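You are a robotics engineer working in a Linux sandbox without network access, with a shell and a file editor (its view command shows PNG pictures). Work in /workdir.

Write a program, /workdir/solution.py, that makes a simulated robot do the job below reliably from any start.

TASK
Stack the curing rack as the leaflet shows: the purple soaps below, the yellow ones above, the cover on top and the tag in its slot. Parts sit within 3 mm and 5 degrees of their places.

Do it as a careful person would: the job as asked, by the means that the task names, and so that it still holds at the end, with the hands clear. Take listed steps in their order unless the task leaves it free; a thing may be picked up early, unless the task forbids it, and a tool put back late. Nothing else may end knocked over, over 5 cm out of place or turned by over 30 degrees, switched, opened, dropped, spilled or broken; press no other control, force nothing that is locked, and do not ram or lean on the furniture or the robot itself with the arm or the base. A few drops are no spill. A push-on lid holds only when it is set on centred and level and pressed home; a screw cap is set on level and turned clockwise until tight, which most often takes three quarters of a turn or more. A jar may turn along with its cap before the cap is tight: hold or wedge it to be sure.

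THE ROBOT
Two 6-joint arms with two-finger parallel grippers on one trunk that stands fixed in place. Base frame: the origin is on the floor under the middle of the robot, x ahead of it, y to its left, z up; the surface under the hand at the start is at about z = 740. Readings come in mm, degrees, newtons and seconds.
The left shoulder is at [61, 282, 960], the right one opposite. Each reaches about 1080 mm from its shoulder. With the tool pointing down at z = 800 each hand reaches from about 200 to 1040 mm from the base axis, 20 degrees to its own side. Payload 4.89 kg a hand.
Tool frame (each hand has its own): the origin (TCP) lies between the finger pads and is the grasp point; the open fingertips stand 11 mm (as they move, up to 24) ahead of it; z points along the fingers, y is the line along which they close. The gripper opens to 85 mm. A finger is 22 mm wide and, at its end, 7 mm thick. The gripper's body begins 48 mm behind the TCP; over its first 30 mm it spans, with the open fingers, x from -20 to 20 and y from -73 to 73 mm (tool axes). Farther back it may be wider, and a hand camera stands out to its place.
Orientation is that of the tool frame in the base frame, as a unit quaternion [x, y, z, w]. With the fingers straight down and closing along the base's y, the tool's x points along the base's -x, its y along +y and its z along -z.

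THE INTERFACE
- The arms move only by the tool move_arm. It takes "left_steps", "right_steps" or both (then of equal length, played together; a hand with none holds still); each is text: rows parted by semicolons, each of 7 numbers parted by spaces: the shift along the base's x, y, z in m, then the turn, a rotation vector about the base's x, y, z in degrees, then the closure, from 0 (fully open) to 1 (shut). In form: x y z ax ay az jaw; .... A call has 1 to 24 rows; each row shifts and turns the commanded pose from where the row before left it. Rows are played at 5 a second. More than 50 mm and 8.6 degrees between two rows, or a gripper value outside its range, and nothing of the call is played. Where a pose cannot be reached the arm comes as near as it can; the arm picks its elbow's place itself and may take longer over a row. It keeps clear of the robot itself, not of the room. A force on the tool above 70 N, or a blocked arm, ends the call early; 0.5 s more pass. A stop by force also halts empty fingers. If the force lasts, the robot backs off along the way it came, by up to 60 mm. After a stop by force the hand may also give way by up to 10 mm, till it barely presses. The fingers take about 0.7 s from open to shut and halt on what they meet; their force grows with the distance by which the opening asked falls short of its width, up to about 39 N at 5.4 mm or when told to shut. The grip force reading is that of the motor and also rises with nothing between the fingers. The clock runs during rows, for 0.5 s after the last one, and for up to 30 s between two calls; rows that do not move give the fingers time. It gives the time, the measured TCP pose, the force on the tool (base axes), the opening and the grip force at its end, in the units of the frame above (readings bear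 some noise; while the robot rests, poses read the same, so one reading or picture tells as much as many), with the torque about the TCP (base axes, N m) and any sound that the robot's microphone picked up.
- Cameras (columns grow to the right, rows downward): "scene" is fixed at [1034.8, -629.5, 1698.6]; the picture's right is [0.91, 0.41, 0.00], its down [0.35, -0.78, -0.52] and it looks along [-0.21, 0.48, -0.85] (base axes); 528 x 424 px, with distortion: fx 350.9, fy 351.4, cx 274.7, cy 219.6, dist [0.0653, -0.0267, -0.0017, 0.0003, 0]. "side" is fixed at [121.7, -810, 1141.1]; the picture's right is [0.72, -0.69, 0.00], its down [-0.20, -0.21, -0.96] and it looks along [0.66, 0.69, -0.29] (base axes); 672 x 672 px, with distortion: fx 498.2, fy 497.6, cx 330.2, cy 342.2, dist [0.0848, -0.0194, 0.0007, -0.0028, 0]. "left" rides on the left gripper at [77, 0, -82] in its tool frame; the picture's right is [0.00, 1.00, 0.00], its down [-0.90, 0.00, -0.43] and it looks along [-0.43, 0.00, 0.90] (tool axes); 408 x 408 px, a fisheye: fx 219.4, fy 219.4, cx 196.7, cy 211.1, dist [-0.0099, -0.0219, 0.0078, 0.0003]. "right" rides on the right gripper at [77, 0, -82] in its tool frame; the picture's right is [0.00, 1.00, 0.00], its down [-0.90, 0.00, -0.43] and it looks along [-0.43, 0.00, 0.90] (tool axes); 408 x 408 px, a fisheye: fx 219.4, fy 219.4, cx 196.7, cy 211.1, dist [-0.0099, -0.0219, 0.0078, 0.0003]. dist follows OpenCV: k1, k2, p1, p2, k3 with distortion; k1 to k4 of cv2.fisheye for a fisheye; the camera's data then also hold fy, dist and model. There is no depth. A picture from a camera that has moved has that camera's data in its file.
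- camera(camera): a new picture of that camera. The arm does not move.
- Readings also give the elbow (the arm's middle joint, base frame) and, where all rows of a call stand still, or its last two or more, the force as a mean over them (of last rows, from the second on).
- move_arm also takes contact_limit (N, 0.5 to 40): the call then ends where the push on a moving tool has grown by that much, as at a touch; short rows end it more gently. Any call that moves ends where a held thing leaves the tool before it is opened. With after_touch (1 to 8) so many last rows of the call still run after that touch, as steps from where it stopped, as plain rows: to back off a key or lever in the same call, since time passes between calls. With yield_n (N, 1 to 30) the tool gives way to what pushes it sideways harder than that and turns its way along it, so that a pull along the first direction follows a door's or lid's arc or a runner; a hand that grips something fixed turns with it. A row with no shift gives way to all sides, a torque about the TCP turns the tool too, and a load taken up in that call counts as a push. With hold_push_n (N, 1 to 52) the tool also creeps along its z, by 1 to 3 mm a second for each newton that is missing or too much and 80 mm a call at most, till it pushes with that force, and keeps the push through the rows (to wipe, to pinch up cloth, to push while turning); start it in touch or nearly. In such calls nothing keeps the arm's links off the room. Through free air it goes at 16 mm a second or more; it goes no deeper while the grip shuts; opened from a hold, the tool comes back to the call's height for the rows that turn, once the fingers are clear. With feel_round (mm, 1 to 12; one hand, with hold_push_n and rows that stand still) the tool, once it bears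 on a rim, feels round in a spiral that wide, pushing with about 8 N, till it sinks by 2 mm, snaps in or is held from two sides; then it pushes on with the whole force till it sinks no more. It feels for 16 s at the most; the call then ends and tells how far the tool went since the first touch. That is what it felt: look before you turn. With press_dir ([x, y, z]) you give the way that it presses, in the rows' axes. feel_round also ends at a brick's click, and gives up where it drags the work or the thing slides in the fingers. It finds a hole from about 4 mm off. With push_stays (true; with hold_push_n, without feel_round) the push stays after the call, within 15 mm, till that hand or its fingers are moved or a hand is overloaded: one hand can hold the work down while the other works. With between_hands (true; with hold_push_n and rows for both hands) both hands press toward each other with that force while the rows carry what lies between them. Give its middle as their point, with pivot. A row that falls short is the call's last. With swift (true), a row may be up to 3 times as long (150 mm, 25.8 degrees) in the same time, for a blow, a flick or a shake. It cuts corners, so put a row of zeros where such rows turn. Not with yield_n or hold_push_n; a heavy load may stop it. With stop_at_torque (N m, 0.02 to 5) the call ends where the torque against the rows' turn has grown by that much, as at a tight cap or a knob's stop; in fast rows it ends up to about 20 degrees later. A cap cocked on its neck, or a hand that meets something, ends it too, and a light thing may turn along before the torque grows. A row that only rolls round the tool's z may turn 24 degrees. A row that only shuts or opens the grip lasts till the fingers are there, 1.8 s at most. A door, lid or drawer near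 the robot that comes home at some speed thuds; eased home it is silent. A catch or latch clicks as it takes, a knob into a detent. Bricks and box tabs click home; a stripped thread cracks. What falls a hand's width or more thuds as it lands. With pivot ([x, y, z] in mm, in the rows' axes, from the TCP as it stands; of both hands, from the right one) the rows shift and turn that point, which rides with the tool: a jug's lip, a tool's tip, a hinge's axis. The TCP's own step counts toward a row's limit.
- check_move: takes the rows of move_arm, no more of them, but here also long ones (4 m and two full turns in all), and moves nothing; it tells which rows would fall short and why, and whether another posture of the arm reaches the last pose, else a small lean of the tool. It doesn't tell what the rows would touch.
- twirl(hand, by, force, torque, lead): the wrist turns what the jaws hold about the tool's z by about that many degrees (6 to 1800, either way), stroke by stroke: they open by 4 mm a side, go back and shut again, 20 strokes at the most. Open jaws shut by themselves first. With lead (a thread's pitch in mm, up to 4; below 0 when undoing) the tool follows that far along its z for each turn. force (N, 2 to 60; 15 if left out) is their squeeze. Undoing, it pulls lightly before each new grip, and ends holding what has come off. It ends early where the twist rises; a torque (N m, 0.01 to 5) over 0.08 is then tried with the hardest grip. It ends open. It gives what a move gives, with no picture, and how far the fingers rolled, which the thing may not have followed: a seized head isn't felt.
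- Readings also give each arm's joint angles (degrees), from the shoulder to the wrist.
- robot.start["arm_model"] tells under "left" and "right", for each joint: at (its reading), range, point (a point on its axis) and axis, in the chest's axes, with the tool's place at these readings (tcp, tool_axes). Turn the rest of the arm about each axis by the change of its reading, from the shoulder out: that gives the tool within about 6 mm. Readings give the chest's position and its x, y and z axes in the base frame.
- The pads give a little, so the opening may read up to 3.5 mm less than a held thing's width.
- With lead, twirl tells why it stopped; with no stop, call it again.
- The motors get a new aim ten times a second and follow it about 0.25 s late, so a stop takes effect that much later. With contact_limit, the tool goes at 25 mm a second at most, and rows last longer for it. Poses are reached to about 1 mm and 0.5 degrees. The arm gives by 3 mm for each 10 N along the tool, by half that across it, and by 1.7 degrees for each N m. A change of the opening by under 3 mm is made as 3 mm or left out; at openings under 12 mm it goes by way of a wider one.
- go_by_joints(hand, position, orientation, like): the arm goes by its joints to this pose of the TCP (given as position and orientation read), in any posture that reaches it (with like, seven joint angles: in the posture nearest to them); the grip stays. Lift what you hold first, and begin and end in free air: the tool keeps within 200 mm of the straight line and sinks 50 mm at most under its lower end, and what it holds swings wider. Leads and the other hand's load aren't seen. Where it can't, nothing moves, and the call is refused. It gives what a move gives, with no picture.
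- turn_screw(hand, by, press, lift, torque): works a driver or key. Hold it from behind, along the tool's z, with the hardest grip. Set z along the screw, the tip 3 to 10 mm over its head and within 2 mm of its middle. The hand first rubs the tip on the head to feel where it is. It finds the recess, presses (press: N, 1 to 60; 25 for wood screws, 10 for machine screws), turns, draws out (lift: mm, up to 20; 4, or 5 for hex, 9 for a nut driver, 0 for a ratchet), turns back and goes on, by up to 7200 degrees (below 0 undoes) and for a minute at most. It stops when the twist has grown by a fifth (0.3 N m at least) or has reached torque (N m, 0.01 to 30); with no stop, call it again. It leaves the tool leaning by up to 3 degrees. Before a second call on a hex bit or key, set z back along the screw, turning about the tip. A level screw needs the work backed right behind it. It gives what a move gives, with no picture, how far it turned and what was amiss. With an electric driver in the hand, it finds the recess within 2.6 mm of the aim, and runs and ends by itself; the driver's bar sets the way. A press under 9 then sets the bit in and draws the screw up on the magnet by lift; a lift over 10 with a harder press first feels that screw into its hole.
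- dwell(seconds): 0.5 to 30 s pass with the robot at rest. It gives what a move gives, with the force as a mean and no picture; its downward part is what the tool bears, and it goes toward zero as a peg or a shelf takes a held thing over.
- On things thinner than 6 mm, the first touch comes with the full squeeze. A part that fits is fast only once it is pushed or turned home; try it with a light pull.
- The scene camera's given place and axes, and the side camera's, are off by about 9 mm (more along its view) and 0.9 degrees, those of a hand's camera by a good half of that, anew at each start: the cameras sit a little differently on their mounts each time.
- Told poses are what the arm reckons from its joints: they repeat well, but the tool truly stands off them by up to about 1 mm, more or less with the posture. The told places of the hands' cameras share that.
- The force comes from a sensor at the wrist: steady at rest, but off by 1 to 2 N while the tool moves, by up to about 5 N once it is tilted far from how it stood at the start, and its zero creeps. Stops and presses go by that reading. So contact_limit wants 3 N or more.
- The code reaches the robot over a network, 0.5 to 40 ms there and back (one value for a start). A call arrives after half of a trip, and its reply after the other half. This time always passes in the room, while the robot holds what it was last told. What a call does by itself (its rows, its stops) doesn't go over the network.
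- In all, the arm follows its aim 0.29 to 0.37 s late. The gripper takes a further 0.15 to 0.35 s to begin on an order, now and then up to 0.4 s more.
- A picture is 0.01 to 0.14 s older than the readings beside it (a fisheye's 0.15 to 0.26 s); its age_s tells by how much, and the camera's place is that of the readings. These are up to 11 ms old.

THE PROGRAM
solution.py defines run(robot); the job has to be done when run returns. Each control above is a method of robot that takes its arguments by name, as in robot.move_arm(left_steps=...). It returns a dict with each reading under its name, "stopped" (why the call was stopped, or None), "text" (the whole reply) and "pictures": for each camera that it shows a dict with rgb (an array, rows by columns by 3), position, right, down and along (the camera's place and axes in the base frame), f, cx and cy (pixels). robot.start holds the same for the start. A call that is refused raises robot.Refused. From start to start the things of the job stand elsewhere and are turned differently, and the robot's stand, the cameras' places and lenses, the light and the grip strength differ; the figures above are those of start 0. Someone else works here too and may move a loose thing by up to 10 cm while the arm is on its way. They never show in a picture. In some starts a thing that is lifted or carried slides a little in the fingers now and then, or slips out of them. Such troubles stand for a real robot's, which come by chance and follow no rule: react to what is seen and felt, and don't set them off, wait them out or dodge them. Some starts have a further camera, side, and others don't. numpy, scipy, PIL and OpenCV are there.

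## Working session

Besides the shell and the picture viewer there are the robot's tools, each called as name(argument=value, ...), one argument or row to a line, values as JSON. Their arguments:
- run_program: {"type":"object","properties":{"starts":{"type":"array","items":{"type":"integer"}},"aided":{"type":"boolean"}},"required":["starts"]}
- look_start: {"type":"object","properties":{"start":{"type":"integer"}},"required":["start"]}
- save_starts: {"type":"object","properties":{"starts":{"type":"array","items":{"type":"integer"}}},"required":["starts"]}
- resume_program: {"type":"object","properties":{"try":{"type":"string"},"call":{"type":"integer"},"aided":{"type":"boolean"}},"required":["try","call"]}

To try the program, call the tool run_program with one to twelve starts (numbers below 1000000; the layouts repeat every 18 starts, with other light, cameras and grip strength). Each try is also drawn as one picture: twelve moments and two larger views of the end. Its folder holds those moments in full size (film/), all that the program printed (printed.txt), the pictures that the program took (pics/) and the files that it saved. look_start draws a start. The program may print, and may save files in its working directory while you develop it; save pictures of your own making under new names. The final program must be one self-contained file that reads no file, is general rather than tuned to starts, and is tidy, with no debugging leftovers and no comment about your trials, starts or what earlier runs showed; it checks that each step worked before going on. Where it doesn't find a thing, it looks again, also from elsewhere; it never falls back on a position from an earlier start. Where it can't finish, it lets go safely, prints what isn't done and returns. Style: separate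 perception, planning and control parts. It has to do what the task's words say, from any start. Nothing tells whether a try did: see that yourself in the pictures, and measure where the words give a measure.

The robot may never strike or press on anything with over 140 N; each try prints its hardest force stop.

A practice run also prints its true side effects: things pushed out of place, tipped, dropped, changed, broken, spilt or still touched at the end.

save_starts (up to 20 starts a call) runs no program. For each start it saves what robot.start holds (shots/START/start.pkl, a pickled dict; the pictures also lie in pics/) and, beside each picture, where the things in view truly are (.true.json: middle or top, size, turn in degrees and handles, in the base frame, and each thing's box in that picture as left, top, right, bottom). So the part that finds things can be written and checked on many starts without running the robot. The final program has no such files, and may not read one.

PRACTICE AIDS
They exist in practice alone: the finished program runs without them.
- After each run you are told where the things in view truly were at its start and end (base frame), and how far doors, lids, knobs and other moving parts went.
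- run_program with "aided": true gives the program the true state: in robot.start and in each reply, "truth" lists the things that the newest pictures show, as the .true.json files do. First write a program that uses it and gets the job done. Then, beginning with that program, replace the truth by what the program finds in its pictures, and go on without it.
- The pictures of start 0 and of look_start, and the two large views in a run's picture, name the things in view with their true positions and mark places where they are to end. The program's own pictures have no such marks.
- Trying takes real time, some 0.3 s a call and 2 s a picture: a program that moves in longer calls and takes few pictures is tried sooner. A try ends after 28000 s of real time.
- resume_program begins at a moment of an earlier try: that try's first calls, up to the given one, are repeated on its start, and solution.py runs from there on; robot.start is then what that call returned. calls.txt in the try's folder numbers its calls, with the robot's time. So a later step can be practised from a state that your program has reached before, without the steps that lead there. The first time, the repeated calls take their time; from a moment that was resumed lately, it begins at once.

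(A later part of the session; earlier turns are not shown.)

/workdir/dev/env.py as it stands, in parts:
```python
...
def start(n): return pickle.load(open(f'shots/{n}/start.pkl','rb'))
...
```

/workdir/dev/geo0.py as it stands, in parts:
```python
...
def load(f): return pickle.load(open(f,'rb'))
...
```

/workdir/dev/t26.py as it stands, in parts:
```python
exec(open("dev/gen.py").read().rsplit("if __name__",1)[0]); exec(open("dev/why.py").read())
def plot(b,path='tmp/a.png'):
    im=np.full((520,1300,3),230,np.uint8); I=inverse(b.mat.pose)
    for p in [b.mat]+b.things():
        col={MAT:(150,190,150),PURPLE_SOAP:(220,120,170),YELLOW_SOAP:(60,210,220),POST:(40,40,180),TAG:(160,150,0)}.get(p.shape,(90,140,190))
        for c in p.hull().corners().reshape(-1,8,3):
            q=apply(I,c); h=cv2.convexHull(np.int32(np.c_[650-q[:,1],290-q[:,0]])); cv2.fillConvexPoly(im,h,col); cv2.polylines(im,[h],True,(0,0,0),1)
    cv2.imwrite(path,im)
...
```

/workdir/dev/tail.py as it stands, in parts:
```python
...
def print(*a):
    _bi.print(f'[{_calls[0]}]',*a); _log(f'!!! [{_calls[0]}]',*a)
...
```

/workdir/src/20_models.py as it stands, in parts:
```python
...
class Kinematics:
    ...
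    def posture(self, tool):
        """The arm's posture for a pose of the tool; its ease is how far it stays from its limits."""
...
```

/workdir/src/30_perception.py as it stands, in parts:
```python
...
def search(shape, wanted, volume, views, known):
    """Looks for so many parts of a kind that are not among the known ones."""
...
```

```bash
cd /workdir && cat src/40_planning.py
```

```text
# ======================================================================================
# Planning: viewpoints, ways, grasps and the moves that bring a part to its place
# ======================================================================================

class Space:
    """The room that one arm has among the obstacles, with what it carries (in the tool frame)."""

    LINK_MARGIN = 12.0

    def __init__(self, kinematics, obstacles, hand, load=None):
        self.kinematics, self.obstacles, self.hand, self.load = kinematics, obstacles, hand, load

    def gap(self, tool, enough=15.0):
        """The least distance from the obstacles, up to `enough`."""
        moving = [self.hand.at(tool), self.kinematics.links(tool, self.kinematics.posture(tool)).grown(self.LINK_MARGIN)]
        if self.load is not None:
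            moving.append(self.load.at(tool))
        return Boxes.join(moving).gap(self.obstacles, enough)

    def shaft_gap(self, tool, enough):
        """The least gap at a pose and on the straight way up from it."""
        least = enough
        for rise in (0, 30, 60):
            least = least if least < 0 else self.gap(moved(tool, rise * lifting_way(tool)), least)
        return least

    def inward(self, point):
        return unit((self.kinematics.shoulder - point) * (1, 1, 0))

    def raised(self, tool, height):
        """The pose at no less than a height, drawn in or pushed out as far as the arm's reach demands."""
        pose = moved(tool, max(0.0, height - tool[2, 3]) * Z)
        wrist, angles, _, _ = self.kinematics.posture(pose)
        least = min(6.0, self.kinematics.posture(tool).ease) - 1e-6
        easier = self.inward(wrist) * np.sign(norm(wrist - self.kinematics.shoulder) - 550)
        for distance in range(0, 300, 10):
            pose = self.kinematics.tool(wrist + distance * easier, angles, pose[2, 3])
            if self.kinematics.posture(pose).ease >= least:
                break
        return pose

    def leg(self, start, end):
        """Poses from one to another, with the wrist on a straight line and its angles changing evenly."""
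        a, b = self.kinematics.posture(start), self.kinematics.posture(end)
        travel = max(norm(b.wrist - a.wrist), norm(end[:3, 3] - start[:3, 3]))
        count = int(np.ceil(max(travel / 20, np.abs(b.angles - a.angles).sum() / 4) - 0.01))
        return [self.kinematics.tool(a.wrist + s * (b.wrist - a.wrist), a.angles + s * (b.angles - a.angles),
                                     start[2, 3] + s * (end[2, 3] - start[2, 3]))
                for s in np.linspace(0, 1, count + 1)[1:]]

    def above(self, tool, height):
        """The height of the TCP at which the hand and its load are all above a height."""
        carried = Boxes.join([self.hand] + ([] if self.load is None else [self.load]))
        return height + tool[2, 3] - carried.at(tool).corners()[:, 2].min()

    def hover(self, tool, height):
        """A pose over another, or a little short of it, with the hand and its load above a height and in the clear."""
        lowest = self.above(tool, height)
        poses = (self.raised(moved(tool, back * self.inward(tool[:3, 3])), lowest + rise)
                 for back in (0, 50, 100) for rise in range(0, 150, 10))
        return next((pose for pose in poses if self.gap(pose) >= 15), self.raised(tool, lowest))

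    def way(self, start, goal, floor):
        """The lowest free way from pose to pose as a list of legs, or None; a long one stays above the floor."""
        at_start, at_goal = self.gap(start), self.gap(goal)
        low = min(start[2, 3], goal[2, 3])
        if norm((goal - start)[:2, 3]) > 80:
            low = max(low, self.above(start, floor), self.above(goal, floor))
        for wanted, rise in itertools.product((15.0, 6.0), range(0, 330, 30)):
            corners = [start, self.raised(start, low + rise), self.raised(goal, low + rise), goal]
            legs = [self.leg(a, b) for a, b in zip(corners, corners[1:])]
            needed = np.minimum(wanted, (at_start, wanted, at_goal)) - 0.5
            if all(self.kinematics.posture(pose).ease > -3 and self.gap(pose) >= least
                   for n in (1, 0, 2) for pose, least in zip(legs[n], itertools.repeat(needed[n]))):
                return [leg for leg in legs if leg]
        return None

    def effort(self, start, goal):
        a, b = self.kinematics.posture(start), self.kinematics.posture(goal)
        return norm(b.wrist - a.wrist) / 400 + np.abs(b.angles - a.angles).sum() / 150


def looking(eye, target, twist):
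    """The pose of a tool whose camera, from a place, has a target in the clear above the fingers."""
    pointing = unit(target - eye)
    closing = unit(cross(pointing, turn(twist * Z) @ -X))
    axes = tool_axes(closing, pointing)
    return frame(eye - axes @ CAMERA_ON_TOOL[:3, 3], axes)


def viewpoint(space, now, eye, target, twists=range(-180, 180, 30), stray=200):
    """A free pose from which to look at a target, with the camera as near to a place as can be."""
    for drawn_in, rise in sorted(itertools.product(range(0, stray + 1, 40), (0, 50, 100)), key=sum):
        poses = [looking(eye + drawn_in * space.inward(eye) + rise * Z, target, twist) for twist in twists]
        for pose in sorted(poses, key=lambda p: space.effort(now, p)):
            if space.kinematics.posture(pose).ease > 8 and space.gap(pose, 30) >= 30:
                return pose
    return None


def parking(kinematics, bench):
    """The pose, drawn back from the bench and clear of the furniture, in which an idle arm waits."""
    space = Space(kinematics, bench.obstacles(), gripper(round(FULL_OPENING)))
    poses = [kinematics.tool(kinematics.shoulder + turn(angle * Z) @ (reach, kinematics.offset, 0), (0, 0, 0), 1030)
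             for angle in range(-20, 21, 10) for reach in (400, 480)]
    return max(poses, key=lambda pose: (space.gap(pose, 60), norm(pose[:3, 3] - bench.mat.position)))


Grasp = namedtuple("Grasp", "pose width cost")
MAKESHIFT = 3.0  # the cost of a grasp that is only good for fetching a part nearer


def grasps_round(shape, closing, width, spots, tilts, depths, cost=0.0):
    """Grasps that close along one axis of a part, tilted about it, with the fingertips so deep past a spot."""
    down = -Z if closing[2] == 0 else -Y
    for (rank, spot), tilt, (shallow, depth), side in itertools.product(
            enumerate(spots), tilts, enumerate(depths), (1, -1)):
        pointing = turn(tilt * closing) @ down
        pose = frame(spot + (depth - fingertip(width)) * pointing, tool_axes(side * closing, pointing))
        if Boxes.join([fingers(round(width + 8))[2:], PALM, HAND_CAMERA]).at(pose).gap(shape.hull, 3) > 2:
            yield Grasp(pose, width, cost + 0.35 * rank + 0.25 * shallow)


def distinct(shape, grasps):
    """The grasps without those that a symmetry of the part turns into one another."""
    kept = []
    for grasp in sorted(grasps, key=lambda g: g.cost):
        twins = np.array([alike @ grasp.pose for alike in shape.alike])
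        if all(np.abs(twins - other.pose).max((1, 2)).min() > 0.01 for other in kept):
            kept.append(grasp)
    return kept


@functools.lru_cache(maxsize=None)
def grasps_of(shape):
    tilts, origin = range(-45, 46, 15), np.zeros(3)
    if shape in SOAPS:
        quarter = (0, 15, 25, 35, 45, 55, 65, 75, 90)
        families = [(Y, 26.0, [origin], quarter, (0, -8)),
                    (X, 80.0, [origin, 12 * Z], quarter, (7, 0, -6), 0.4),
                    (Z, 58.0, [origin, 18 * X, -18 * X], quarter[:6], (7, 0, -6), 0.4)]
    elif shape is POST:
        families = [(Y, 20.0, [22 * Z, 6 * Z], (0, 15, 30, 45, 55, 70, 90), (14, 6, 0))]
    elif shape is TAG:
        families = [(X, 2.0, [2 * Z], tilts, (0, -5))]
    elif shape is TRAY:
        families = [(X, 25.5, [38.75 * X + 10 * Z], tilts, (6, 3, 0, -3)),
                    (Y, 24.0, [118 * Y + 12 * Z], tilts, (6, 3, 0), MAKESHIFT)]
    else:
        families = [(X, 18.0, [36 * Z], tilts, (6, 3, 0, -3)), (Y, 79.0, [36 * Z], tilts, (6, 3, 0), 0.6)]
    grasps = itertools.chain(*(grasps_round(shape, *family) for family in families))
    return distinct(shape, [grasp for grasp in grasps
                            if fingers(round(grasp.width + 8))[:2].at(grasp.pose).gap(shape.hull, 3) > 2])


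def clear_opening(grasp, play):
    """The opening at which the fingers pass a part with so much play a side."""
    return min(FULL_OPENING, max(grasp.width + 2 * play, 14.0))


def lifting_way(tool):
    """Up, as nearly as the fingers can go without sweeping sideways."""
    return unit(Z - tool[2, 1] * tool[:3, 1])


def clear_of(part, tool, margin):
    """The pose from which a tool comes down on a part: its fingertips so far above the part's top."""
    up = lifting_way(tool)
    rise = (part.hull().corners() @ up).max() - (fingers(0)[:2].at(tool).corners() @ up).min()
    return moved(tool, (rise + margin) * up)


def lifted(tool):
    """Where a tool stands once it has lifted a part off its place."""
    return moved(tool, 30 * lifting_way(tool))


def over_part(space, bench, part, tool):
    """The pose from which a hand first looks at the part that it is to take."""
    return space.hover(tool, max(part.top + 45, bench.safe_height()))


def over_seat(space, bench, seat, tool):
    """The pose from which a loaded hand first looks at the rack; it holds a deck aside, to see past it."""
    aside = -150 * bench.base.pose[:3, 0] if seat.shape in DECKS else np.zeros(3)
    return space.hover(moved(tool, aside), max(member.top for member in bench.rack()) + 20)


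def probes(shape, pose):
    """Rounds of sideways offsets to try in turn till a part goes in at a pose.

    With each comes a leeway: how high the part may seem to stop, having slid unseen in the fingers, and yet be in.
    """
    if shape is TAG:
        rings = [[(0, 1.1 * n * side) for n in steps for side in (1, -1)] for steps in ((1, 2, 3), (4, 5, 6, 7))]
        leeways = (9.0, 9.0, 9.0)
    elif shape in SOAPS:
        rings = [[(0, 2.5), (0, -2.5)], [(0, 5), (0, -5), *itertools.product((4, -4), (0, 2.5, -2.5))]]
        leeways = (3.0, 3.0, 5.0)
    else:
        rings = [[radius * turn(stride * n * Z)[:2, 0] for n in range(count)]
                 for radius, stride, count in ((1.0, 144, 5), (2.0, 135, 8))]
        leeways = (5.0, 5.0, 5.0)
    return [([pose[:3, :2] @ offset for offset in [(0, 0), *ring]], leeway)
            for ring, leeway in zip(([], *rings), leeways)]


Hold = namedtuple("Hold", "hand grasp tool opening cost pose")
Pair = namedtuple("Pair", "cost pick place")
Move = namedtuple("Move", "part pick place seat")


class Planner:
    """Chooses hands and grasps. A hold is a grasp of one hand on a part that rests in some pose."""

    LEAST_GAP = 1.5
    HOVER = 35.0
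    EASY = 6.0  # the cost up to which a move is made without looking for a better one
    STOP = 2.0  # the cost of setting a part down on its way

    def __init__(self, bench, kinematics, hands, failed=()):
        self.bench, self.kinematics, self.hands, self.failed = bench, kinematics, hands, failed
        self.parking = {hand: parking(arm, bench) for hand, arm in kinematics.items()}
        self.known, self.barred = {}, []

    def obstacles(self, hand, without):
        idle = [arm.body(self.parking[other]) for other, arm in self.kinematics.items() if other != hand]
        return Boxes.join([self.bench.obstacles(without), *idle])

    def holds(self, part, pose, plays):
        """For each hand and grasp, the best free hold on a part in a pose, unless it is like a barred one.

        `plays` gives the cost of each play that may be left beside the pads, the widest first.
        """
        def allowed(hold):
            return not any(hold.hand == old.hand and norm((hold.pose - old.pose)[:3, 3]) < 1
                           and np.abs(hold.tool - old.tool)[:3, :3].max() < 0.1 for old in self.barred)

        request = (part, pose.tobytes(), *plays)
        if request not in self.known:
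            self.known[request] = {(hand, number): hold for hand in self.hands
                                   for number, hold in self._holds_of(hand, part, pose, plays)}
        return {key: hold for key, hold in self.known[request].items() if allowed(hold)}

    def _holds_of(self, hand, part, pose, plays):
        """Yields numbers of grasps with holds for them; a later hold for a number is a better one."""
        kinematics, obstacles, turns = self.kinematics[hand], self.obstacles(hand, [part]), part.shape.alike
        if part.shape is POST:
            turns = [alike @ frame(rotation=turn(angle * Z)) for alike in turns for angle in range(0, 360, 15)]
        for number, grasp in enumerate(grasps_of(part.shape)):
            tools = [tool for tool in (pose @ alike @ grasp.pose for alike in turns)
                     if tool[2, 2] < -0.35 and abs(tool[2, 1]) < 0.45]
            least = np.inf
            for strain, n in sorted((self._strain(kinematics, tool), n) for n, tool in enumerate(tools)):
                if strain >= least:
                    break
                opening, risk = self._room(kinematics, obstacles, grasp, tools[n], plays)
                if strain + risk < least:
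                    least = strain + risk
                    yield number, Hold(hand, grasp, tools[n], opening, least, pose)

    def _room(self, kinematics, obstacles, grasp, tool, plays):
        """The widest opening for which there is room round a grasp, and a cost for how tight that room is."""
        for play, cost in plays.items():
            opening = clear_opening(grasp, play)
            hand = gripper(round(grasp.width), round(opening))
            gap = Space(kinematics, obstacles, hand).shaft_gap(tool, 6.0)
            if gap >= self.LEAST_GAP:
                berth = Space(kinematics, FURNITURE.at(self.bench.mat.pose), hand).gap(tool, 20.0)
                return opening, cost + 0.12 * (6.0 - gap) + 0.15 * (20.0 - berth)
        return None, np.inf

    def _strain(self, kinematics, tool):
        """What a pose and the hover above it ask of an arm; infinite where it can't take them."""
        posture = kinematics.posture(tool)
        if posture.ease < 2:
            return np.inf
        ease = min(posture.ease, kinematics.posture(moved(tool, self.HOVER * Z)).ease)
        if ease < 0:
            return np.inf
        tilt = np.degrees(np.arccos(np.clip(-tool[2, 2], -1, 1)))
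        return (tilt / 50) ** 2 + max(0.0, 14 - ease) / 7 + abs(posture.angles[2]) / 400

    def picks(self, part):
        """The holds on a part where it rests; those like the ones that have failed cost more."""
        def penalty(hold):
            return sum(2.0 if old.grasp is hold.grasp else 1.2 for old in self.failed
                       if old.hand == hold.hand and old.grasp.width == hold.grasp.width
                       and norm((old.pose - hold.pose)[:3, 3]) < 10 and old.tool[:3, 2] @ hold.tool[:3, 2] > 0.9)

        return {key: hold._replace(cost=hold.cost + penalty(hold))
                for key, hold in self.holds(part, part.pose, {7.0: 0.0, 4.0: 0.5, 2.0: 3.5}).items()}

    def places(self, part, pose):
        """The holds with which a part can be seated in a pose."""
        return {key: hold for key, hold in self.holds(part, pose, {4.0: 0.0}).items() if hold.grasp.cost < MAKESHIFT}

    def stops(self, part, pose):
        """The holds with which a part can be set down in a pose and taken up again."""
        return self.holds(part, pose, {7.0: 0.0})

    @staticmethod
    def pair(picks, places):
        """The cheapest pick and place with the same hand and grasp."""
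        pairs = [Pair(picks[key].cost + places[key].cost + picks[key].grasp.cost, picks[key], places[key])
                 for key in sorted(picks.keys() & places.keys())]
        return min(pairs, key=lambda pair: pair.cost, default=Pair(np.inf, None, None))

    def next_move(self, seats):
        """The next move towards filling one of the seats for which the arm has free ways, or None."""
        for _ in range(40):
            move = self._choose(seats)
            blocked = move and self._blocked(move)
            if not blocked:
                return move
            self.barred.append(blocked)
        return None

    def _blocked(self, move):
        """The hold of a move that the arm can't get to from its parking pose, or back from; else None."""
        bench, (part, pick, place, seat) = self.bench, move
        kinematics, home = self.kinematics[pick.hand], self.parking[pick.hand]
        wide, narrow = (Space(kinematics, self.obstacles(pick.hand, []), gripper(round(opening)))
                        for opening in (FULL_OPENING, pick.opening))
        loaded = Space(kinematics, self.obstacles(pick.hand, [part]), gripper(round(pick.grasp.width)),
                       part.shape.hull.at(inverse(pick.tool) @ part.pose))
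        first, last = over_part(wide, bench, part, pick.tool), moved(place.tool, 30 * Z)
        third = over_seat(loaded, bench, seat, place.tool) if seat else last
        trips = [(pick, wide, home, first), (pick, narrow, first, clear_of(part, pick.tool, 8)),
                 (pick, loaded, lifted(pick.tool), home), (place, loaded, home, third), (place, loaded, third, last)]
        return next((hold for hold, space, start, goal in trips
                     if space.way(start, goal, bench.safe_height()) is None), None)

    def _choose(self, seats):
        """The cheapest move towards filling one of the seats. What lies on a deck is taken first."""
        parts = self.bench.loose(seats[0].shape)
        for part in self.bench.clutter():
            move = self._fill([part], seats) if part in parts else None
            move = move or self._set_aside(part)
            if move:
                return move
        return (self._fill(parts, seats) or self._unblock(parts, seats)) if parts else None

    def _fill(self, parts, seats):
        """The best move of one of the parts straight into a seat, or to a stop on the way there."""
        picks = {part: self.picks(part) for part in parts}
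        places = {seat: self.places(parts[0], self.bench.place_of(seat)) for seat in seats}
        least, best = np.inf, None
        for part, seat in itertools.product(parts, seats):
            cost, pick, place = self.pair(picks[part], places[seat])
            cost += norm(part.position - self.bench.place_of(seat)[:3, 3]) / 500
            if cost < least:
                least, best = cost, Move(part, pick, place, seat)
        places = [holds for holds in places.values() if holds]
        takeable = [part for part in parts if picks[part] and places]
        for part in sorted(takeable, key=lambda part: min(hold.cost for hold in picks[part].values())):
            if least < self.EASY + self.STOP * (best is not None and best.seat is None):
                break
            cost, first = self._regrasp(part, picks[part], places)
            if cost < least:
                least, best = cost, Move(part, first.pick, first.place, None)
        return best

    def _regrasp(self, part, picks, places):
        """The cost of the best route to a seat by way of one or two stops, and the pair of holds that begins it."""
        reached, onward, best = [], [], (np.inf, None)
        for number, poses in enumerate(self.resting_places(part)):
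            for there in (self.stops(part, pose) for pose in poses):
                first, last = self.pair(picks, there), min(self.pair(there, holds).cost for holds in places)
                reached += [(first, there, last)] if first.pick else []
                onward += [(there, last)] if last < np.inf else []
            routes = [(first.cost + last + self.STOP, first) for first, _, last in reached]
            if number >= 2:
                routes += [(first.cost + self.pair(here, there).cost + last + 2.5 * self.STOP, first)
                           for (first, here, _), (there, last) in itertools.product(reached, onward)]
            best = min(routes + [best], key=lambda route: route[0])
            if best[0] < (self.EASY + self.STOP if number < 2 else np.inf):
                break
        return best

    def _set_aside(self, part, avoided=()):
        """A move of a part to an open place, far from the avoided ones."""
        picks = self.picks(part)
        for poses in self.resting_places(part, avoided) if picks else []:
            best = min((self.pair(picks, self.stops(part, pose)) for pose in poses), key=lambda pair: pair.cost)
            if best.pick:
                return Move(part, best.pick, best.place, None)
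        return None

    def _unblock(self, parts, seats):
        """A move that takes away the loose thing which keeps the hands most from the parts, or from the seats."""
        def options(without):
            planner = copy.copy(self)
            planner.bench, planner.known = copy.copy(self.bench), {}
            planner.bench.parts = [part for part in self.bench.parts if part is not without]
            return np.array([sum(len(planner.picks(part)) for part in parts),
                             sum(len(planner.places(parts[0], self.bench.place_of(seat))) for seat in seats)])

        wanted = parts + [Part(seat.shape, self.bench.place_of(seat)) for seat in seats]
        hulls, now = Boxes.join(part.hull() for part in wanted), options(None)
        gains = {other: (options(other) - now)[now.argmin()]
                 for other in self.bench.loose() if other.hull().gap(hulls, 120) < 120}
        blockers = sorted((other for other in gains if gains[other] > 0), key=lambda other: -gains[other])
        return next(filter(None, (self._set_aside(other, wanted) for other in blockers)), None)

    def resting_places(self, part, avoided=()):
        """Groups of poses in which a part could be set down: empty holders, then open spots; the handiest first."""
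        bench, mat = self.bench, self.bench.mat.pose
        others = Boxes.join([bench.obstacles(without=[part])[2:],
                             *(other.hull().grown(70) for other in avoided if other is not part)])
        for stand in bench.stands:
            if stand.shape is HOLDERS.get(part.shape) and all(
                    norm(other.position - stand.position) > (110 if other in avoided else 15) for other in bench.parts):
                yield [stand.pose]
        stances = {TAG: [], POST: POST.stances[1:]}.get(part.shape, part.shape.stances[:2])
        half = min(0.4 * norm(part.shape.size[:2]), 70)
        spots = []
        for x, y in itertools.product(range(-140, 141, 35), range(-560, 561, 35)):
            spot = mat @ frame((x, y, 0 if abs(y) < MAT_HALF[1] else -MAT_THICKNESS))
            room = Boxes.spanning([span(half, half, (1, 60))]).at(spot).gap(others, 50)
            way = norm(spot[:3, 3] - bench.base.position) + norm(spot[:3, 3] - part.position) / 2
            spots += [(way - 6 * room, spot)] if room > 12 else []
        taken = []
        for _, spot in sorted(spots, key=lambda entry: entry[0]):
            if len(taken) < 12 and all(norm(spot[:3, 3] - other) > 65 for other in taken):
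                poses = [spot @ frame(rotation=turn(yaw * Z)) @ stance
                         for stance in stances for yaw in range(0, 180, 30)]
                poses = [pose for pose in poses if self._rests(part.shape.hull.at(pose), others)]
                if poses:
                    taken.append(spot[:3, 3])
                    yield poses

    def _rests(self, hull, others):
        """Whether a hull lies firmly on the mat or wholly beside one of its ends, and clear of other things."""
        corners = apply(inverse(self.bench.mat.pose), hull.corners())[:, :2]
        core = 0.6 * corners + 0.4 * corners.mean(0)
        firm = (np.abs(core) < MAT_HALF).all() or (np.abs(np.abs(corners) - (0, 525)) < (190, 85)).all()
        return firm and hull.gap(others, 12) >= 12
```

```bash
cd /workdir && python3 -c "
import pickle,re,collections
o=pickle.load(open('runs/024_start20/checks.pkl','rb'))
c=collections.Counter(re.sub(r'[-\d.]+','#',x[4])[:260] for x in o)
for k,v in c.most_common(15): print(v,k)
"
```

```text
325 every row is in reach
16 left hand would fall short: row #, # (row #: the arm would meet the robot's body; short by # mm and # degrees; no clear posture reaches the last pose from here; it does with the tool turned by [#, #, #] degrees about the base axes)
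13 right hand would fall short: row #, #, # (row #: the arm would meet the robot's body; short by # mm and # degrees; no clear posture reaches the last pose from here; it does with the tool turned by [#, #, #] degrees about the base axes)
13 right hand would fall short: row #, #, #, # (row #: the arm would meet the robot's body; short by # mm and # degrees; no clear posture reaches the last pose from here; it does with the tool turned by [#, #, #] degrees about the base axes)
13 left hand would fall short: row #, #, #, # (row #: the arm would meet the robot's body; short by # mm and # degrees; another posture of the arm reaches the last pose)
11 right hand would fall short: row #, #, # (row #: the arm would meet the robot's body; short by # mm and # degrees; another posture of the arm reaches the last pose)
10 left hand would fall short: row #, #, #, #, # (row #: the arm would meet the robot's body; short by # mm and # degrees; no clear posture reaches the last pose from here; it does with the tool turned by [#, #, #] degrees about the base axes)
9 right hand would fall short: row #, # (row #: the arm would meet the robot's body; short by # mm and # degrees; no clear posture reaches the last pose from here; it does with the tool turned by [#, #, #] degrees about the base axes)
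9 right hand would fall short: row # (row #: the arm would meet the robot's body; short by # mm and # degrees; no clear posture reaches the last pose from here; it does with the tool turned by [#, #, #] degrees about the base axes)
8 left hand would fall short: row #, #, #, #, #, # (row #: the arm would meet the robot's body; short by # mm and # degrees; no clear posture reaches the last pose from here; it does with the tool turned by [#, #, #] degrees about the base axes)
8 right hand would fall short: row #, #, #, # (row #: the arm would meet the robot's body; short by # mm and # degrees; another posture of the arm reaches the last pose)
8 left hand would fall short: row # (row #: the arm would meet the robot's body; short by # mm and # degrees; no clear posture reaches the last pose from here; it does with the tool turned by [#, #, #] degrees about the base axes)
7 right hand would fall short: row #, # (row #: the arm would meet the robot's body; short by # mm and # degrees; another posture of the arm reaches the last pose)
6 left hand would fall short: row #, #, # (row #: the arm would meet the robot's body; short by # mm and # degrees; no clear posture reaches the last pose from here; it does with the tool turned by [#, #, #] degrees about the base axes)
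5 left hand would fall short: row #, #, #, #, #, #, # (row #: the arm would meet the robot's body; short by # mm and # degrees; no clear posture reaches the last pose from here; it does with the tool turned by [#, #, #] degrees about the base axes)
```

```bash
cd /workdir && cat src/50_control.py src/60_job.py
```

```text
# ======================================================================================
# Control: one arm's motions and pictures
# ======================================================================================

class Arm:
    """Moves one hand, keeps track of its commanded pose and takes its pictures."""

    MOST_ROWS = 24

    def __init__(self, robot, hand):
        self.robot, self.hand, self.readings = robot, hand, robot.start
        chest = frame(robot.start["chest position"], np.array(robot.start["chest axes"], float).T)
        self.kinematics = Kinematics(robot.start["arm_model"][hand], chest)
        self.mount = Mount()
        self.aim = self.tool
        self.closure = float(np.clip(1 - self.opening / FULL_OPENING, 0, 1))
        self.load, self.grip = None, None

    def reading(self, name):
        return np.array(self.readings[f"{self.hand}_{name}"], float)

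    @property
    def tool(self):
        return frame(self.reading("position"), Rotation.from_quat(self.reading("orientation")).as_matrix())

    @property
    def opening(self):
        return float(self.reading("grip_width"))

    @property
    def shut(self):
        """Whether the fingers have closed on nothing."""
        return self.opening < 0.8

    def carry(self, part):
        """From now on the part goes with the hand, as it lies in it now."""
        self.load, self.grip = part, None if part is None else inverse(self.tool) @ part.pose

    def play(self, poses, **options):
        """Plays a row for each pose, more for a long step. Returns why the robot stopped early, or None."""
        steps = []
        for last, pose in zip([self.aim] + poses, poses):
            shift, spin = difference(last, pose)
            count = 1 + int(max(norm(shift) / 48, norm(spin) / 8.4))
            steps += [(shift / count, spin / count)] * count
        for first in range(0, len(steps), self.MOST_ROWS):
            rows, aim = [], self.aim
            for shift, spin in steps[first:first + self.MOST_ROWS]:
                rows.append(" ".join(f"{value:.6f}" for value in (*shift / 1000, *spin, self.closure)))
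                aim = moved(aim, shift, spin)
            try:
                self.readings = self.robot.move_arm(**{f"{self.hand}_steps": ";".join(rows)}, **options)
            except self.robot.Refused as refusal:
                raise Trouble(f"a move of the {self.hand} arm was refused: {refusal}")
            shift, spin = difference(aim, self.tool)
            stopped = self.readings["stopped"] or ("it fell short" if norm(shift) > 8 or norm(spin) > 4 else None)
            self.aim = self.tool if stopped else aim
            if self.load is not None:
                self.load.pose = self.tool @ self.grip
                if self.shut:
                    raise Trouble(f"the {self.load.shape.name} slipped out of the fingers")
            if stopped:
                return stopped
        return None

    def follow(self, legs):
        """Travels along legs of closely spaced poses, easing in and out of each."""
        poses, last = [], self.aim
        for leg in legs:
            marks = [last] + leg
            count = int(np.ceil(len(leg) * (0.85 if self.load is None else 1.2))) + 1
            for share in np.linspace(0, 1, count + 1)[1:]:
                along = len(leg) * (1 - np.cos(np.pi * share)) / 2
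                n = min(int(along), len(leg) - 1)
                poses.append(between(marks[n], marks[n + 1], along - n))
            last = leg[-1]
            poses.append(last)
        return self.play(poses + [last] * 2)

    def slide(self, goal, step=12.0, limit=None):
        """Goes straight to a pose, so many mm a row; with a limit it stops at a touch of that force."""
        shift, spin = difference(self.aim, goal)
        count = max(1, int(np.ceil(max(norm(shift) / step, norm(spin) / 3))))
        poses = [between(self.aim, goal, share) for share in np.linspace(0, 1, count + 1)[1:]]
        return self.play(poses + [goal] * 2, **({} if limit is None else {"contact_limit": limit}))

    def trim(self, goal):
        """Takes out what the arm has fallen short of a pose."""
        shift, spin = difference(self.tool, goal)
        if norm(shift) > 0.35 or norm(spin) > 0.25:
            self.play([moved(self.aim, shift, spin)] * 3)

    def set_opening(self, opening):
        self.closure = float(np.clip((FULL_OPENING - opening) / 85.6, 0, 1)) if opening > 0 else 1.0
        self.play([self.aim] * 5)

    def holding_at(self, pose, shift=(0, 0, 0)):
        """The pose of the tool that brings its load to a pose, or to a shift from there."""
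        return moved(pose, shift) @ inverse(self.grip)

    def view(self):
        picture = self.robot.camera(camera=self.hand)["pictures"][self.hand]
        return View(picture, self.mount, self.tool, self.opening)


class Crew:
    """Gets the two arms about among the things on the bench."""

    def __init__(self, arms, bench):
        self.arms, self.bench = arms, bench

    def other(self, arm):
        return next(other for other in self.arms.values() if other is not arm)

    def nearer(self, point):
        return min(self.arms.values(), key=lambda arm: norm((arm.kinematics.shoulder - point)[:2]))

    def space(self, arm):
        other = self.other(arm)
        obstacles = Boxes.join([self.bench.obstacles([arm.load]), other.kinematics.body(other.tool, other.opening)])
        load = None if arm.load is None else arm.load.shape.hull.at(arm.grip)
        return Space(arm.kinematics, obstacles, gripper(round(arm.opening)), load)

    def way(self, arm, goal):
        """The legs of a free way to a pose, if need be by the arm's parking pose; None where there is none."""
        space, floor = self.space(arm), self.bench.safe_height()
        legs = space.way(arm.aim, goal, floor)
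        if legs is None:
            home = parking(arm.kinematics, self.bench)
            out, back = space.way(arm.aim, home, floor), space.way(home, goal, floor)
            legs = None if out is None or back is None else out + back
        return legs

    def travel(self, arm, goal, legs=None):
        legs = legs or self.way(arm, goal)
        if legs is None:
            raise Trouble(f"the {arm.hand} arm has no free way")
        stopped = arm.follow(legs) if legs else None
        if stopped:
            raise Trouble(f"the {arm.hand} arm was stopped on its way: {stopped}")

    @staticmethod
    def slide(arm, goal, **options):
        stopped = arm.slide(goal, **options)
        if stopped:
            raise Trouble(f"the {arm.hand} hand was stopped: {stopped}")

    def withdraw(self, arm):
        """Lifts a hand out from between the things."""
        space, up = self.space(arm), lifting_way(arm.aim)
        least = space.above(arm.aim, self.bench.safe_height() + 20) - arm.aim[2, 3]
        rises = (rise for rise in range(0, 150, 10) if rise >= least and space.gap(moved(arm.aim, rise * up)) >= 15)
        rise = next(rises, 100)
        if rise:
            arm.slide(moved(arm.aim, rise * up), step=8)

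    def park(self, arm):
        pose = parking(arm.kinematics, self.bench)
        if max(map(norm, difference(arm.aim, pose))) > 10:
            self.travel(arm, pose)

    def look(self, arm, eye, target, **options):
        """A view of a target from about a place, or None where the arm has no such viewpoint."""
        pose = viewpoint(self.space(arm), arm.aim, eye, target, **options)
        legs = None if pose is None else self.way(arm, pose)
        if legs is None:
            return None
        self.travel(arm, pose, legs)
        return arm.view()


# ======================================================================================
# Control: looking round, taking and placing, and the job as a whole
# ======================================================================================

def locate_mat(robot, arms):
    """The mat's pose from the first pictures, else from new ones with the hands tilted this way and that."""
    pictures = robot.start["pictures"]
    views = [View(picture, arms[name].mount, arms[name].tool) if name in HANDS else View(picture, Mount())
             for name, picture in pictures.items()]
    for spin in (25 * X, -25 * X, -25 * Y, 25 * Y):
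        pose = find_mat(views)
        if pose is not None:
            return pose
        for arm in arms.values():
            home = arm.aim
            arm.slide(moved(home, spin=spin))
            views.append(arm.view())
            arm.slide(home)
    return find_mat(views)


class Lookout:
    """Takes the pictures that keep the belief about the bench true."""

    def __init__(self, crew):
        self.crew, self.bench = crew, crew.bench
        self.rounds = itertools.count()
        self.doubted = []

    def survey(self):
        """Views of the whole bench; each time they are taken from other places than the time before."""
        crew, mat, views = self.crew, self.bench.mat.pose, []
        height = max([290] + [part.top - mat[2, 3] + 170 for part in self.bench.parts])
        ys, rows = [((400, 240, 80, -80, -240, -400), ((-230, -90), (40, 60))),
                    ((460, 320, 160, 10, -160, -320, -480), ((-130, -130), (110, 160)))][next(self.rounds) % 2]
        stations = [((x, y, height), (aim, 0.95 * y, 0)) for n, y in enumerate(ys) for x, aim in rows[::(-1) ** n]]
        for arm in crew.arms.values():
            mine = [(apply(mat, eye), apply(mat, target)) for eye, target in stations
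                    if crew.nearer(apply(mat, (0, eye[1], 0))) is arm]
            if mine:
                crew.park(crew.other(arm))
            views += filter(None, (crew.look(arm, eye, target) for eye, target in mine))
        return views

    def calibrate(self, arm, base, views):
        """Looks at the base with the hand turned this way and that, to learn how its camera sits."""
        self.crew.park(self.crew.other(arm))
        more = []
        for twist in (-120, -75, -30, 15, 60, 105):
            eye = base.position + turn(twist * Z) @ (-70 if twist % 2 else -20, 0, 230)
            more += filter(None, [self.crew.look(arm, eye, base.position, twists=(twist, twist - 20, twist + 20))])
        own = nearest_views(base, more + [view for view in views if view.mount is arm.mount], 10)
        arm.mount.calibrated = len(own) > 4 and calibrate(arm.mount, Part(BASE, base.pose), own) > 0.6
        return more

    def get_acquainted(self):
        """Calibrates the hands' cameras and finds the kit; it looks again while anything is lacking."""
        bench = self.bench
        for _ in range(3):
            views = self.survey()
            used = [arm for arm in self.crew.arms.values() if any(view.mount is arm.mount for view in views)]
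            raw = [arm for arm in used if not arm.mount.calibrated]
            if raw:
                bench.parts, bench.stands = [], []
                for pose in proposals(BASE, volume_over(bench, views))[:1]:
                    for arm in raw:
                        views += self.calibrate(arm, Part(BASE, pose), views)
                follow_mat(bench, views)
            take_stock(bench, views)
            if not bench.lacking() and all(arm.mount.calibrated for arm in used):
                return

    def look_round(self):
        """Finds everything anew; it looks a second time, from elsewhere, if anything is lacking."""
        for _ in range(2):
            take_stock(self.bench, self.survey())
            if not self.bench.lacking():
                return

    def check_part(self, part, view, spread):
        seen = sight(part, [view], self.bench.things(), spread)
        if not seen.convincing:
            raise Trouble(f"the {part.shape.name} is not where it was")
        self.bench.shift(part, seen.pose)

    def check_rack(self, deck, view):
        """Measures where the rack stands, if the view shows enough of its top deck."""
        if len(visible_edges(deck, view, self.bench.things())[0]) > 90:
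            self.check_part(deck, view, (2.5, 2.5, 0.5, 0.05, 0.05, 1))

    def check_surroundings(self, view, without):
        """Makes sure that no loose thing near the hand has been moved."""
        for part in self.bench.loose():
            near = norm((part.position - view.tool[:3, 3])[:2]) < 220
            if near and part not in self.doubted + [without] and gone(part, [view], self.bench.things()):
                self.doubted.append(part)
                raise Trouble(f"a {part.shape.name} nearby has been moved")

    def check_load(self, arm, view):
        """Measures how the part lies in the hand. The tag shows only its edge there, and is left to the touch."""
        part = arm.load
        if part.shape is not TAG:
            seen = sight_in_hand(part, view, self.bench.things())
            if seen.colour < 0.2:
                raise Trouble(f"the {part.shape.name} can't be made out in the hand")
            part.pose = seen.pose
            arm.carry(part)

    def check_seated(self, part, arm):
        """Makes sure that a part which has been let go sits where it should."""
        view = arm.view()
        seen = sight(part, [view], self.bench.things(), (2, 2, 2, 2, 2, 2))
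        if seen.convincing and astray(part, seen.pose):
            part.pose = seen.pose
            raise Trouble(f"the {part.shape.name} sits off its place")
        if not seen.convincing and seen.colour < 0.5:
            raise Trouble(f"the {part.shape.name} did not stay in its place")

    def review(self, seats):
        """Looks at the rack from both sides of its front, and makes sure that these seats are still filled."""
        crew, base, views = self.crew, self.bench.base, []
        arm, top = crew.nearer(base.position), self.bench.top_deck().top - base.position[2]
        crew.park(crew.other(arm))
        for side in (1, -1):
            eye, target = apply(base.pose, [(-170, 110 * side, top / 2 + 190), (0, 20 * side, top / 2 + 20)])
            views += filter(None, [crew.look(arm, eye, target)])
        follow_rack(self.bench, views)
        for seat in review_seats(self.bench, views, seats):
            raise Trouble(f"the seat of {seat.name} is not filled as it should be")


class Job:
    """Takes the parts and sets them in their places, and recovers from what goes wrong."""

    TOUCH = 6.0
    PATIENCE = 6

    def __init__(self, arms, bench):
        self.arms, self.bench = arms, bench
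        self.crew = Crew(arms, bench)
        self.lookout = Lookout(self.crew)
        self.origin, self.tried, self.reviewed = None, [], False

    def approach(self, arm, part, hold):
        """Brings the open hand over a part. False where it lies too far from the plan for that hold."""
        crew, planned = self.crew, part.pose
        if arm.opening < FULL_OPENING - 3:
            arm.set_opening(FULL_OPENING)
        crew.travel(arm, over_part(crew.space(arm), self.bench, part, hold.tool))
        view = arm.view()
        self.lookout.check_part(part, view, (4, 4, 0.5, 0.3, 0.3, 5))
        self.lookout.check_surroundings(view, part)
        if max(misfit(part, planned)) > 4:
            return False
        if hold.opening < arm.opening - 3:
            arm.set_opening(hold.opening)
        crew.travel(arm, clear_of(part, part.pose @ inverse(planned) @ hold.tool, 8))
        self.lookout.check_part(part, arm.view(), (2, 2, 0.5, 0.3, 0.3, 2))
        return max(misfit(part, planned)) <= 5

    def grasp(self, arm, part, hold):
        """Goes down over a part, shuts the fingers, which centre it between them, and lifts it."""
        nominal = inverse(hold.tool) @ hold.pose
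        self.crew.slide(arm, part.pose @ inverse(nominal), step=4, limit=self.TOUCH + 2)
        shift, spin = difference(nominal, inverse(arm.tool) @ part.pose)
        arm.set_opening(0)
        width = arm.opening
        if arm.shut or not -3.5 < width - hold.grasp.width < 2.5:
            arm.set_opening(hold.opening)
            raise Trouble(f"the fingers closed to {width} mm on the {part.shape.name}")
        arm.load, arm.grip = part, moved(nominal, shift * (1, 0, 1), spin * (0, 1, 0))
        self.origin = hold._replace(pose=arm.tool @ arm.grip)
        self.crew.slide(arm, lifted(arm.aim), step=5)

    def lower(self, arm, pose, depth, offsets, leeway):
        """Lowers the load till it touches, at each offset from a pose in turn. True once it has gone in."""
        for offset in offsets:
            above = arm.holding_at(pose, offset + (depth + 3) * Z)
            self.crew.slide(arm, above, step=3, limit=self.TOUCH + 2)
            arm.trim(above)
            arm.slide(moved(arm.aim, -(depth + 6) * Z), step=1.5, limit=self.TOUCH)
            height = arm.load.position[2] - pose[2, 3]
            if height < leeway:
                return True
            self.crew.slide(arm, moved(arm.aim, (depth + 3 - height) * Z), step=3)
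        return False

    def release(self, arm, pose, opening):
        part = arm.load
        arm.carry(None)
        arm.set_opening(opening)
        part.pose = pose
        self.crew.slide(arm, clear_of(part, arm.aim, 20), step=6)

    def seat(self, arm, seat, facing, opening):
        """Brings the load over its seat, lines it up by sight and feels it in."""
        crew, lookout, part, deck = self.crew, self.lookout, arm.load, self.bench.deck_of(seat)

        def place():
            return self.bench.place_of(seat) @ facing

        def look(first=False):
            view = arm.view()
            lookout.check_load(arm, view)
            if first or part.shape is not COVER:
                lookout.check_rack(deck, view)

        crew.travel(arm, over_seat(crew.space(arm), self.bench, seat, arm.holding_at(place())))
        look(first=True)
        crew.travel(arm, arm.holding_at(place(), (seat.depth + 18) * Z))
        for offsets, leeway in probes(part.shape, place()):
            crew.slide(arm, arm.holding_at(place(), (seat.depth + 6) * Z), step=4, limit=self.TOUCH + 2)
            look()
            if self.lower(arm, place(), seat.depth, offsets, leeway):
                break
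        else:
            raise Trouble(f"the {part.shape.name} does not go in")
        self.release(arm, place(), opening)
        lookout.check_seated(part, arm)
        self.bench.seated[seat] = part

    def set_down(self, arm, pose, opening):
        """Sets the load down on the bench, or back into its holder, and lets go when it bears on something."""
        holder = any(norm(stand.position - pose[:3, 3]) < 10 for stand in self.bench.stands)
        depth, inside = HOLDER_DEPTH if holder else 0.0, False
        self.crew.travel(arm, arm.holding_at(pose, (depth + 30) * Z))
        with contextlib.suppress(Trouble):
            self.lookout.check_load(arm, arm.view())
            inside = holder and any(self.lower(arm, pose, depth, *probe) for probe in probes(arm.load.shape, pose)[1:])
        if not inside:
            arm.slide(arm.holding_at(pose, 12 * Z), step=4, limit=self.TOUCH)
            arm.slide(arm.holding_at(pose, -12 * Z), step=1.5, limit=self.TOUCH)
        self.release(arm, pose, opening)

    def step(self):
        """Makes one move towards filling the seats that are next."""
        seats = self.bench.waiting()
        if seats[0].shape in DECKS and not self.reviewed:
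            self.lookout.review(self.bench.open_seats())
            self.reviewed = True
        kinematics = {hand: arm.kinematics for hand, arm in self.arms.items()}
        usable = [hand for hand, arm in self.arms.items() if arm.mount.calibrated]
        move = Planner(self.bench, kinematics, usable, self.tried).next_move(seats) if self.bench.base else None
        if move is None:
            raise Trouble(f"no {seats[0].shape.name} can be brought to its place")
        arm = self.arms[move.pick.hand]
        self.crew.park(self.crew.other(arm))
        self.tried.append(move.pick)
        if self.approach(arm, move.part, move.pick):
            self.grasp(arm, move.part, move.pick)
            facing = inverse(move.place.pose) @ move.place.tool @ inverse(move.pick.tool) @ move.pick.pose
            if move.seat:
                self.seat(arm, move.seat, facing, move.place.opening)
            else:
                self.set_down(arm, move.place.pose @ facing, move.place.opening)
        self.tried.pop()

    def free_hands(self):
        """Puts back what a hand still holds, and lifts the hands clear."""
        for arm in self.arms.values():
            if arm.load is not None and not arm.shut:
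                with contextlib.suppress(Trouble):
                    self.crew.withdraw(arm)
                    self.set_down(arm, self.origin.pose, self.origin.opening)
            if arm.load is not None and not arm.shut:
                with contextlib.suppress(Trouble):
                    arm.slide(moved(arm.aim, (BENCH_HEIGHT - arm.aim[2, 3]) * Z), step=3, limit=self.TOUCH)
                    self.release(arm, arm.load.pose, self.origin.opening)
            if arm.load is not None:
                self.bench.forget(arm.load)
                arm.carry(None)
            self.crew.withdraw(arm)
            if arm.opening < FULL_OPENING - 3:
                arm.set_opening(FULL_OPENING)

    def work(self):
        """Fills seat after seat, till all are filled or too many moves in a row have brought no progress."""
        prepare, most, futile = self.lookout.get_acquainted, 0, 0
        while self.bench.waiting() and futile < self.PATIENCE:
            try:
                if prepare:
                    prepare()
                    prepare = None
                self.step()
                if not self.bench.waiting():
                    self.lookout.review(STEPS[0] + STEPS[-1])
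                futile += 0.25
            except Trouble as trouble:
                print(f"Trouble: {trouble}.")
                futile += 1
                self.free_hands()
                prepare, self.reviewed = prepare or self.lookout.look_round, False
            if len(self.bench.seated) > most:
                most, futile = len(self.bench.seated), 0
                self.lookout.doubted, self.tried, self.reviewed = [], [], False


def run(robot):
    arms = {hand: Arm(robot, hand) for hand in HANDS}
    empty = [seat for seats in STEPS for seat in seats]
    try:
        mat = locate_mat(robot, arms)
        if mat is None:
            raise Trouble("the mat with the kit is not in sight")
        job = Job(arms, Bench(mat))
        try:
            job.work()
        finally:
            empty = [seat for seat in empty if seat not in job.bench.seated]
        for arm in arms.values():
            job.crew.park(arm)
    except Trouble as trouble:
        print(f"Trouble: {trouble}.")
    print("Not done: " + ", ".join(seat.name for seat in empty) + "." if empty else "The rack is stacked.")
```

```bash
cd /workdir && cat dev/env.py && cat > dev/t30.py <<'E'
exec(open('dev/env.py').read())
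import pickle,re
o=pickle.load(open('runs/024_start20/checks.pkl','rb'))
st=pickle.load(open('shots/0/start.pkl','rb'))
rows=[]
for h,T,bend,n,t in o:
    ok='every row' in t
    why='' if ok else re.search(r'\(row \d+: ([^;]*)',t).group(1) if 'row' in t else t
    rows.append((h,T,bend,ok,why,t))
import collections
print(collections.Counter(r[4] for r in rows))
for lo in range(118,170,4):
    r=[x for x in rows if lo<=x[2]<lo+4]
    print(lo,len(r),sum(x[3] for x in r))
E
python3 dev/t30.py
```

```text
import sys,time,glob,pickle,json
sys.path.insert(0,'dev')
for f in sorted(glob.glob('src/*.py')): exec(compile(open(f).read(),f,'exec'))
import geo0 as g
np.set_printoptions(suppress=True,precision=2,linewidth=170)
def start(n): return pickle.load(open(f'shots/{n}/start.pkl','rb'))
def truth(n):
    out={}
    for f in glob.glob(f'shots/{n}/pics/*.true.json'):
        for t in json.load(open(f))['things']: out[(t['name'],tuple(t['centre']))]=t
    return list(out.values())
def toolpose(s,h): return frame(s[h+'_position'],Rotation.from_quat(s[h+'_orientation']).as_matrix())
def start_views(s):
    out={}
    for c,p in s['pictures'].items():
        v=View(p,Mount(),toolpose(s,c) if c in HANDS else None); v.rgb=p['rgb']; out[c]=v
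    return out
def kit_frame(n):
    T=truth(n); P=np.array([t['centre'] for t in T if t['name']=='rack post'])
    d=np.linalg.svd(P[:,:2]-P[:,:2].mean(0))[2][0]; d=d*np.sign(d[1]); yaw=heading(d)-90
    b=[t for t in T if 'base' in t['name']][0]['centre']
    R=turn(yaw*Z); L=(P-b)@R; y0=L[:,1].max()-260 if np.sum(L[:,1]>0)==4 else L[:,1].min()+260
    return frame(np.array([b[0],b[1],749])+R@[L[:,0].mean()+124,y0,0],R)
def load_views(run,mounts=None,which=None):
    mounts=mounts or {h:Mount() for h in HANDS}; out=[]
    for f in sorted(glob.glob(f'runs/{run}/v*.pkl')):
        n=int(f[-7:-4])
        if which is not None and n not in which: continue
        d=pickle.load(open(f,'rb')); v=View(d['picture'],mounts[d['hand']],d['tool'],d['opening']); v.rgb=d['picture']['rgb']; v.hand=d['hand']; v.n=n; v.d=d; out.append(v)
    return out,mounts
def draw(v,parts,others=None,scale=2,gain=1.5,crop=None):
    im=cv2.resize(np.clip(v.rgb[...,::-1]*gain,0,255).astype(np.uint8),None,fx=scale,fy=scale,interpolation=cv2.INTER_CUBIC)
    for p in parts:
        loc=visible_edges(p,v,others if others is not None else parts)[0]
        for u in v.project(apply(p.pose,loc)): cv2.circle(im,tuple(np.rint((u+.5)*scale-.5).astype(int)),0,(0,255,0),-1)
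    if crop is not None:
        c=(v.project(crop[0][None])[0]*scale).astype(int); r=crop[1]*scale; im=cv2.copyMakeBorder(im,r,r,r,r,0)[c[1]:c[1]+2*r,c[0]:c[0]+2*r]
    return im
def compare(n,parts):
    errs=[]
    for t in truth(n%18):
        sh={'curing rack base':BASE,'rack post':POST,'fresh lavender soap':PURPLE_SOAP,'fresh lemongrass soap':YELLOW_SOAP}.get(t['name'])
        if sh is None: continue
        c=[p for p in parts if p.shape is sh]
        if not c: errs.append((sh.name,None)); continue
        mid=lambda p: apply(p.pose,(-1,0,17)) if sh is BASE else p.position
        p=min(c,key=lambda p:norm(mid(p)-t['centre'])); errs.append((sh.name,mid(p)-t['centre']))
    return errs
def found(n):
    d=pickle.load(open(f'tmp/found{n}.pkl','rb')); M={h:Mount() for h in HANDS}
    for h in HANDS: M[h].error=d['mounts'][h]
    S={s.name:s for s in KIT}
    return d['mat'],[Part(S[a],p) for a,p in d['parts']],M
SH={s.name:s for s in (*KIT,TAG_HOLDER,POST_HOLDER)}
def load_sight(run,n,name):
    V,M=load_views(run,which=[n]); v=V[0]; v.mount.error=v.d['mount']
    d=pickle.load(open(glob.glob(f'runs/{run}/s{n:03d}_{name}*.pkl')[0],'rb'))
    return v,Part(SH[d['part'][0]],d['part'][1]),Part(SH[d['part'][0]],d['part'][2]),[Part(SH[a],p) for a,p in d['things']],d
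def load_bench(path):
    d=pickle.load(open(path,'rb')); b=Bench(d['mat']); seats={s.name:s for ss in STEPS for s in ss}
    def clean(p): return frame(p[:3,3],Rotation.from_matrix(p[:3,:3]).as_matrix())
    for name,pose,seat in d['parts']:
        p=Part(SH[name],clean(pose)); b.parts.append(p)
        if seat: b.seated[seats[seat]]=p
    b.stands=[Part(SH[a],p) for a,p in d['stands']]; return b
def kin(n):
    s=start(n%18); chest=frame(s['chest position'],np.array(s['chest axes']).T)
    return {h:Kinematics(s['arm_model'][h],chest) for h in HANDS}
def views_of(run,a,b):
    V,M=load_views(run,which=range(a,b+1))
    for v in V: v.mount.error=v.d['mount']
    return V
Counter({'': 325, "the arm would meet the robot's body": 175})
118 1 1
122 6 6
126 25 25
130 38 38
134 47 47
138 46 44
142 44 42
146 51 45
150 49 37
154 42 34
158 45 6
162 42 0
166 36 0
```

```bash
cd /workdir && cat >> dev/t30.py <<'E'
K=kin(20)
import matplotlib; matplotlib.use('Agg'); import matplotlib.pyplot as plt
fig,ax=plt.subplots(2,2,figsize=(12,9))
for h,T,bend,ok,why,t in rows:
    if bend>=158: continue
    po=K[h].posture(T); s=1 if h=='left' else -1
    c='g' if ok else 'r'
    ax[0,0].plot(bend,po.angles[0],c+'.'); ax[0,1].plot(bend,po.angles[1]*s,c+'.'); ax[1,0].plot(bend,po.joints[1][2],c+'.'); ax[1,1].plot(po.joints[1][0],po.joints[1][1]*s,c+'.')
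    if not ok and bend<150: print(h,round(bend),po.angles.round(),T[:3,3].round(),po.wrist.round(),po.joints[1].round(),t[:150])
plt.savefig('tmp/a.png',dpi=70)
E
python3 dev/t30.py | tail -22
```

```text
Counter({'': 325, "the arm would meet the robot's body": 175})
118 1 1
122 6 6
126 25 25
130 38 38
134 47 47
138 46 44
142 44 42
146 51 45
150 49 37
154 42 34
158 45 6
162 42 0
166 36 0Traceback (most recent call last):
  File "/workdir/dev/t30.py", line 16, in <module>
    import matplotlib; matplotlib.use('Agg'); import matplotlib.pyplot as plt
    ^^^^^^^^^^^^^^^^^
ModuleNotFoundError: No module named 'matplotlib'
```

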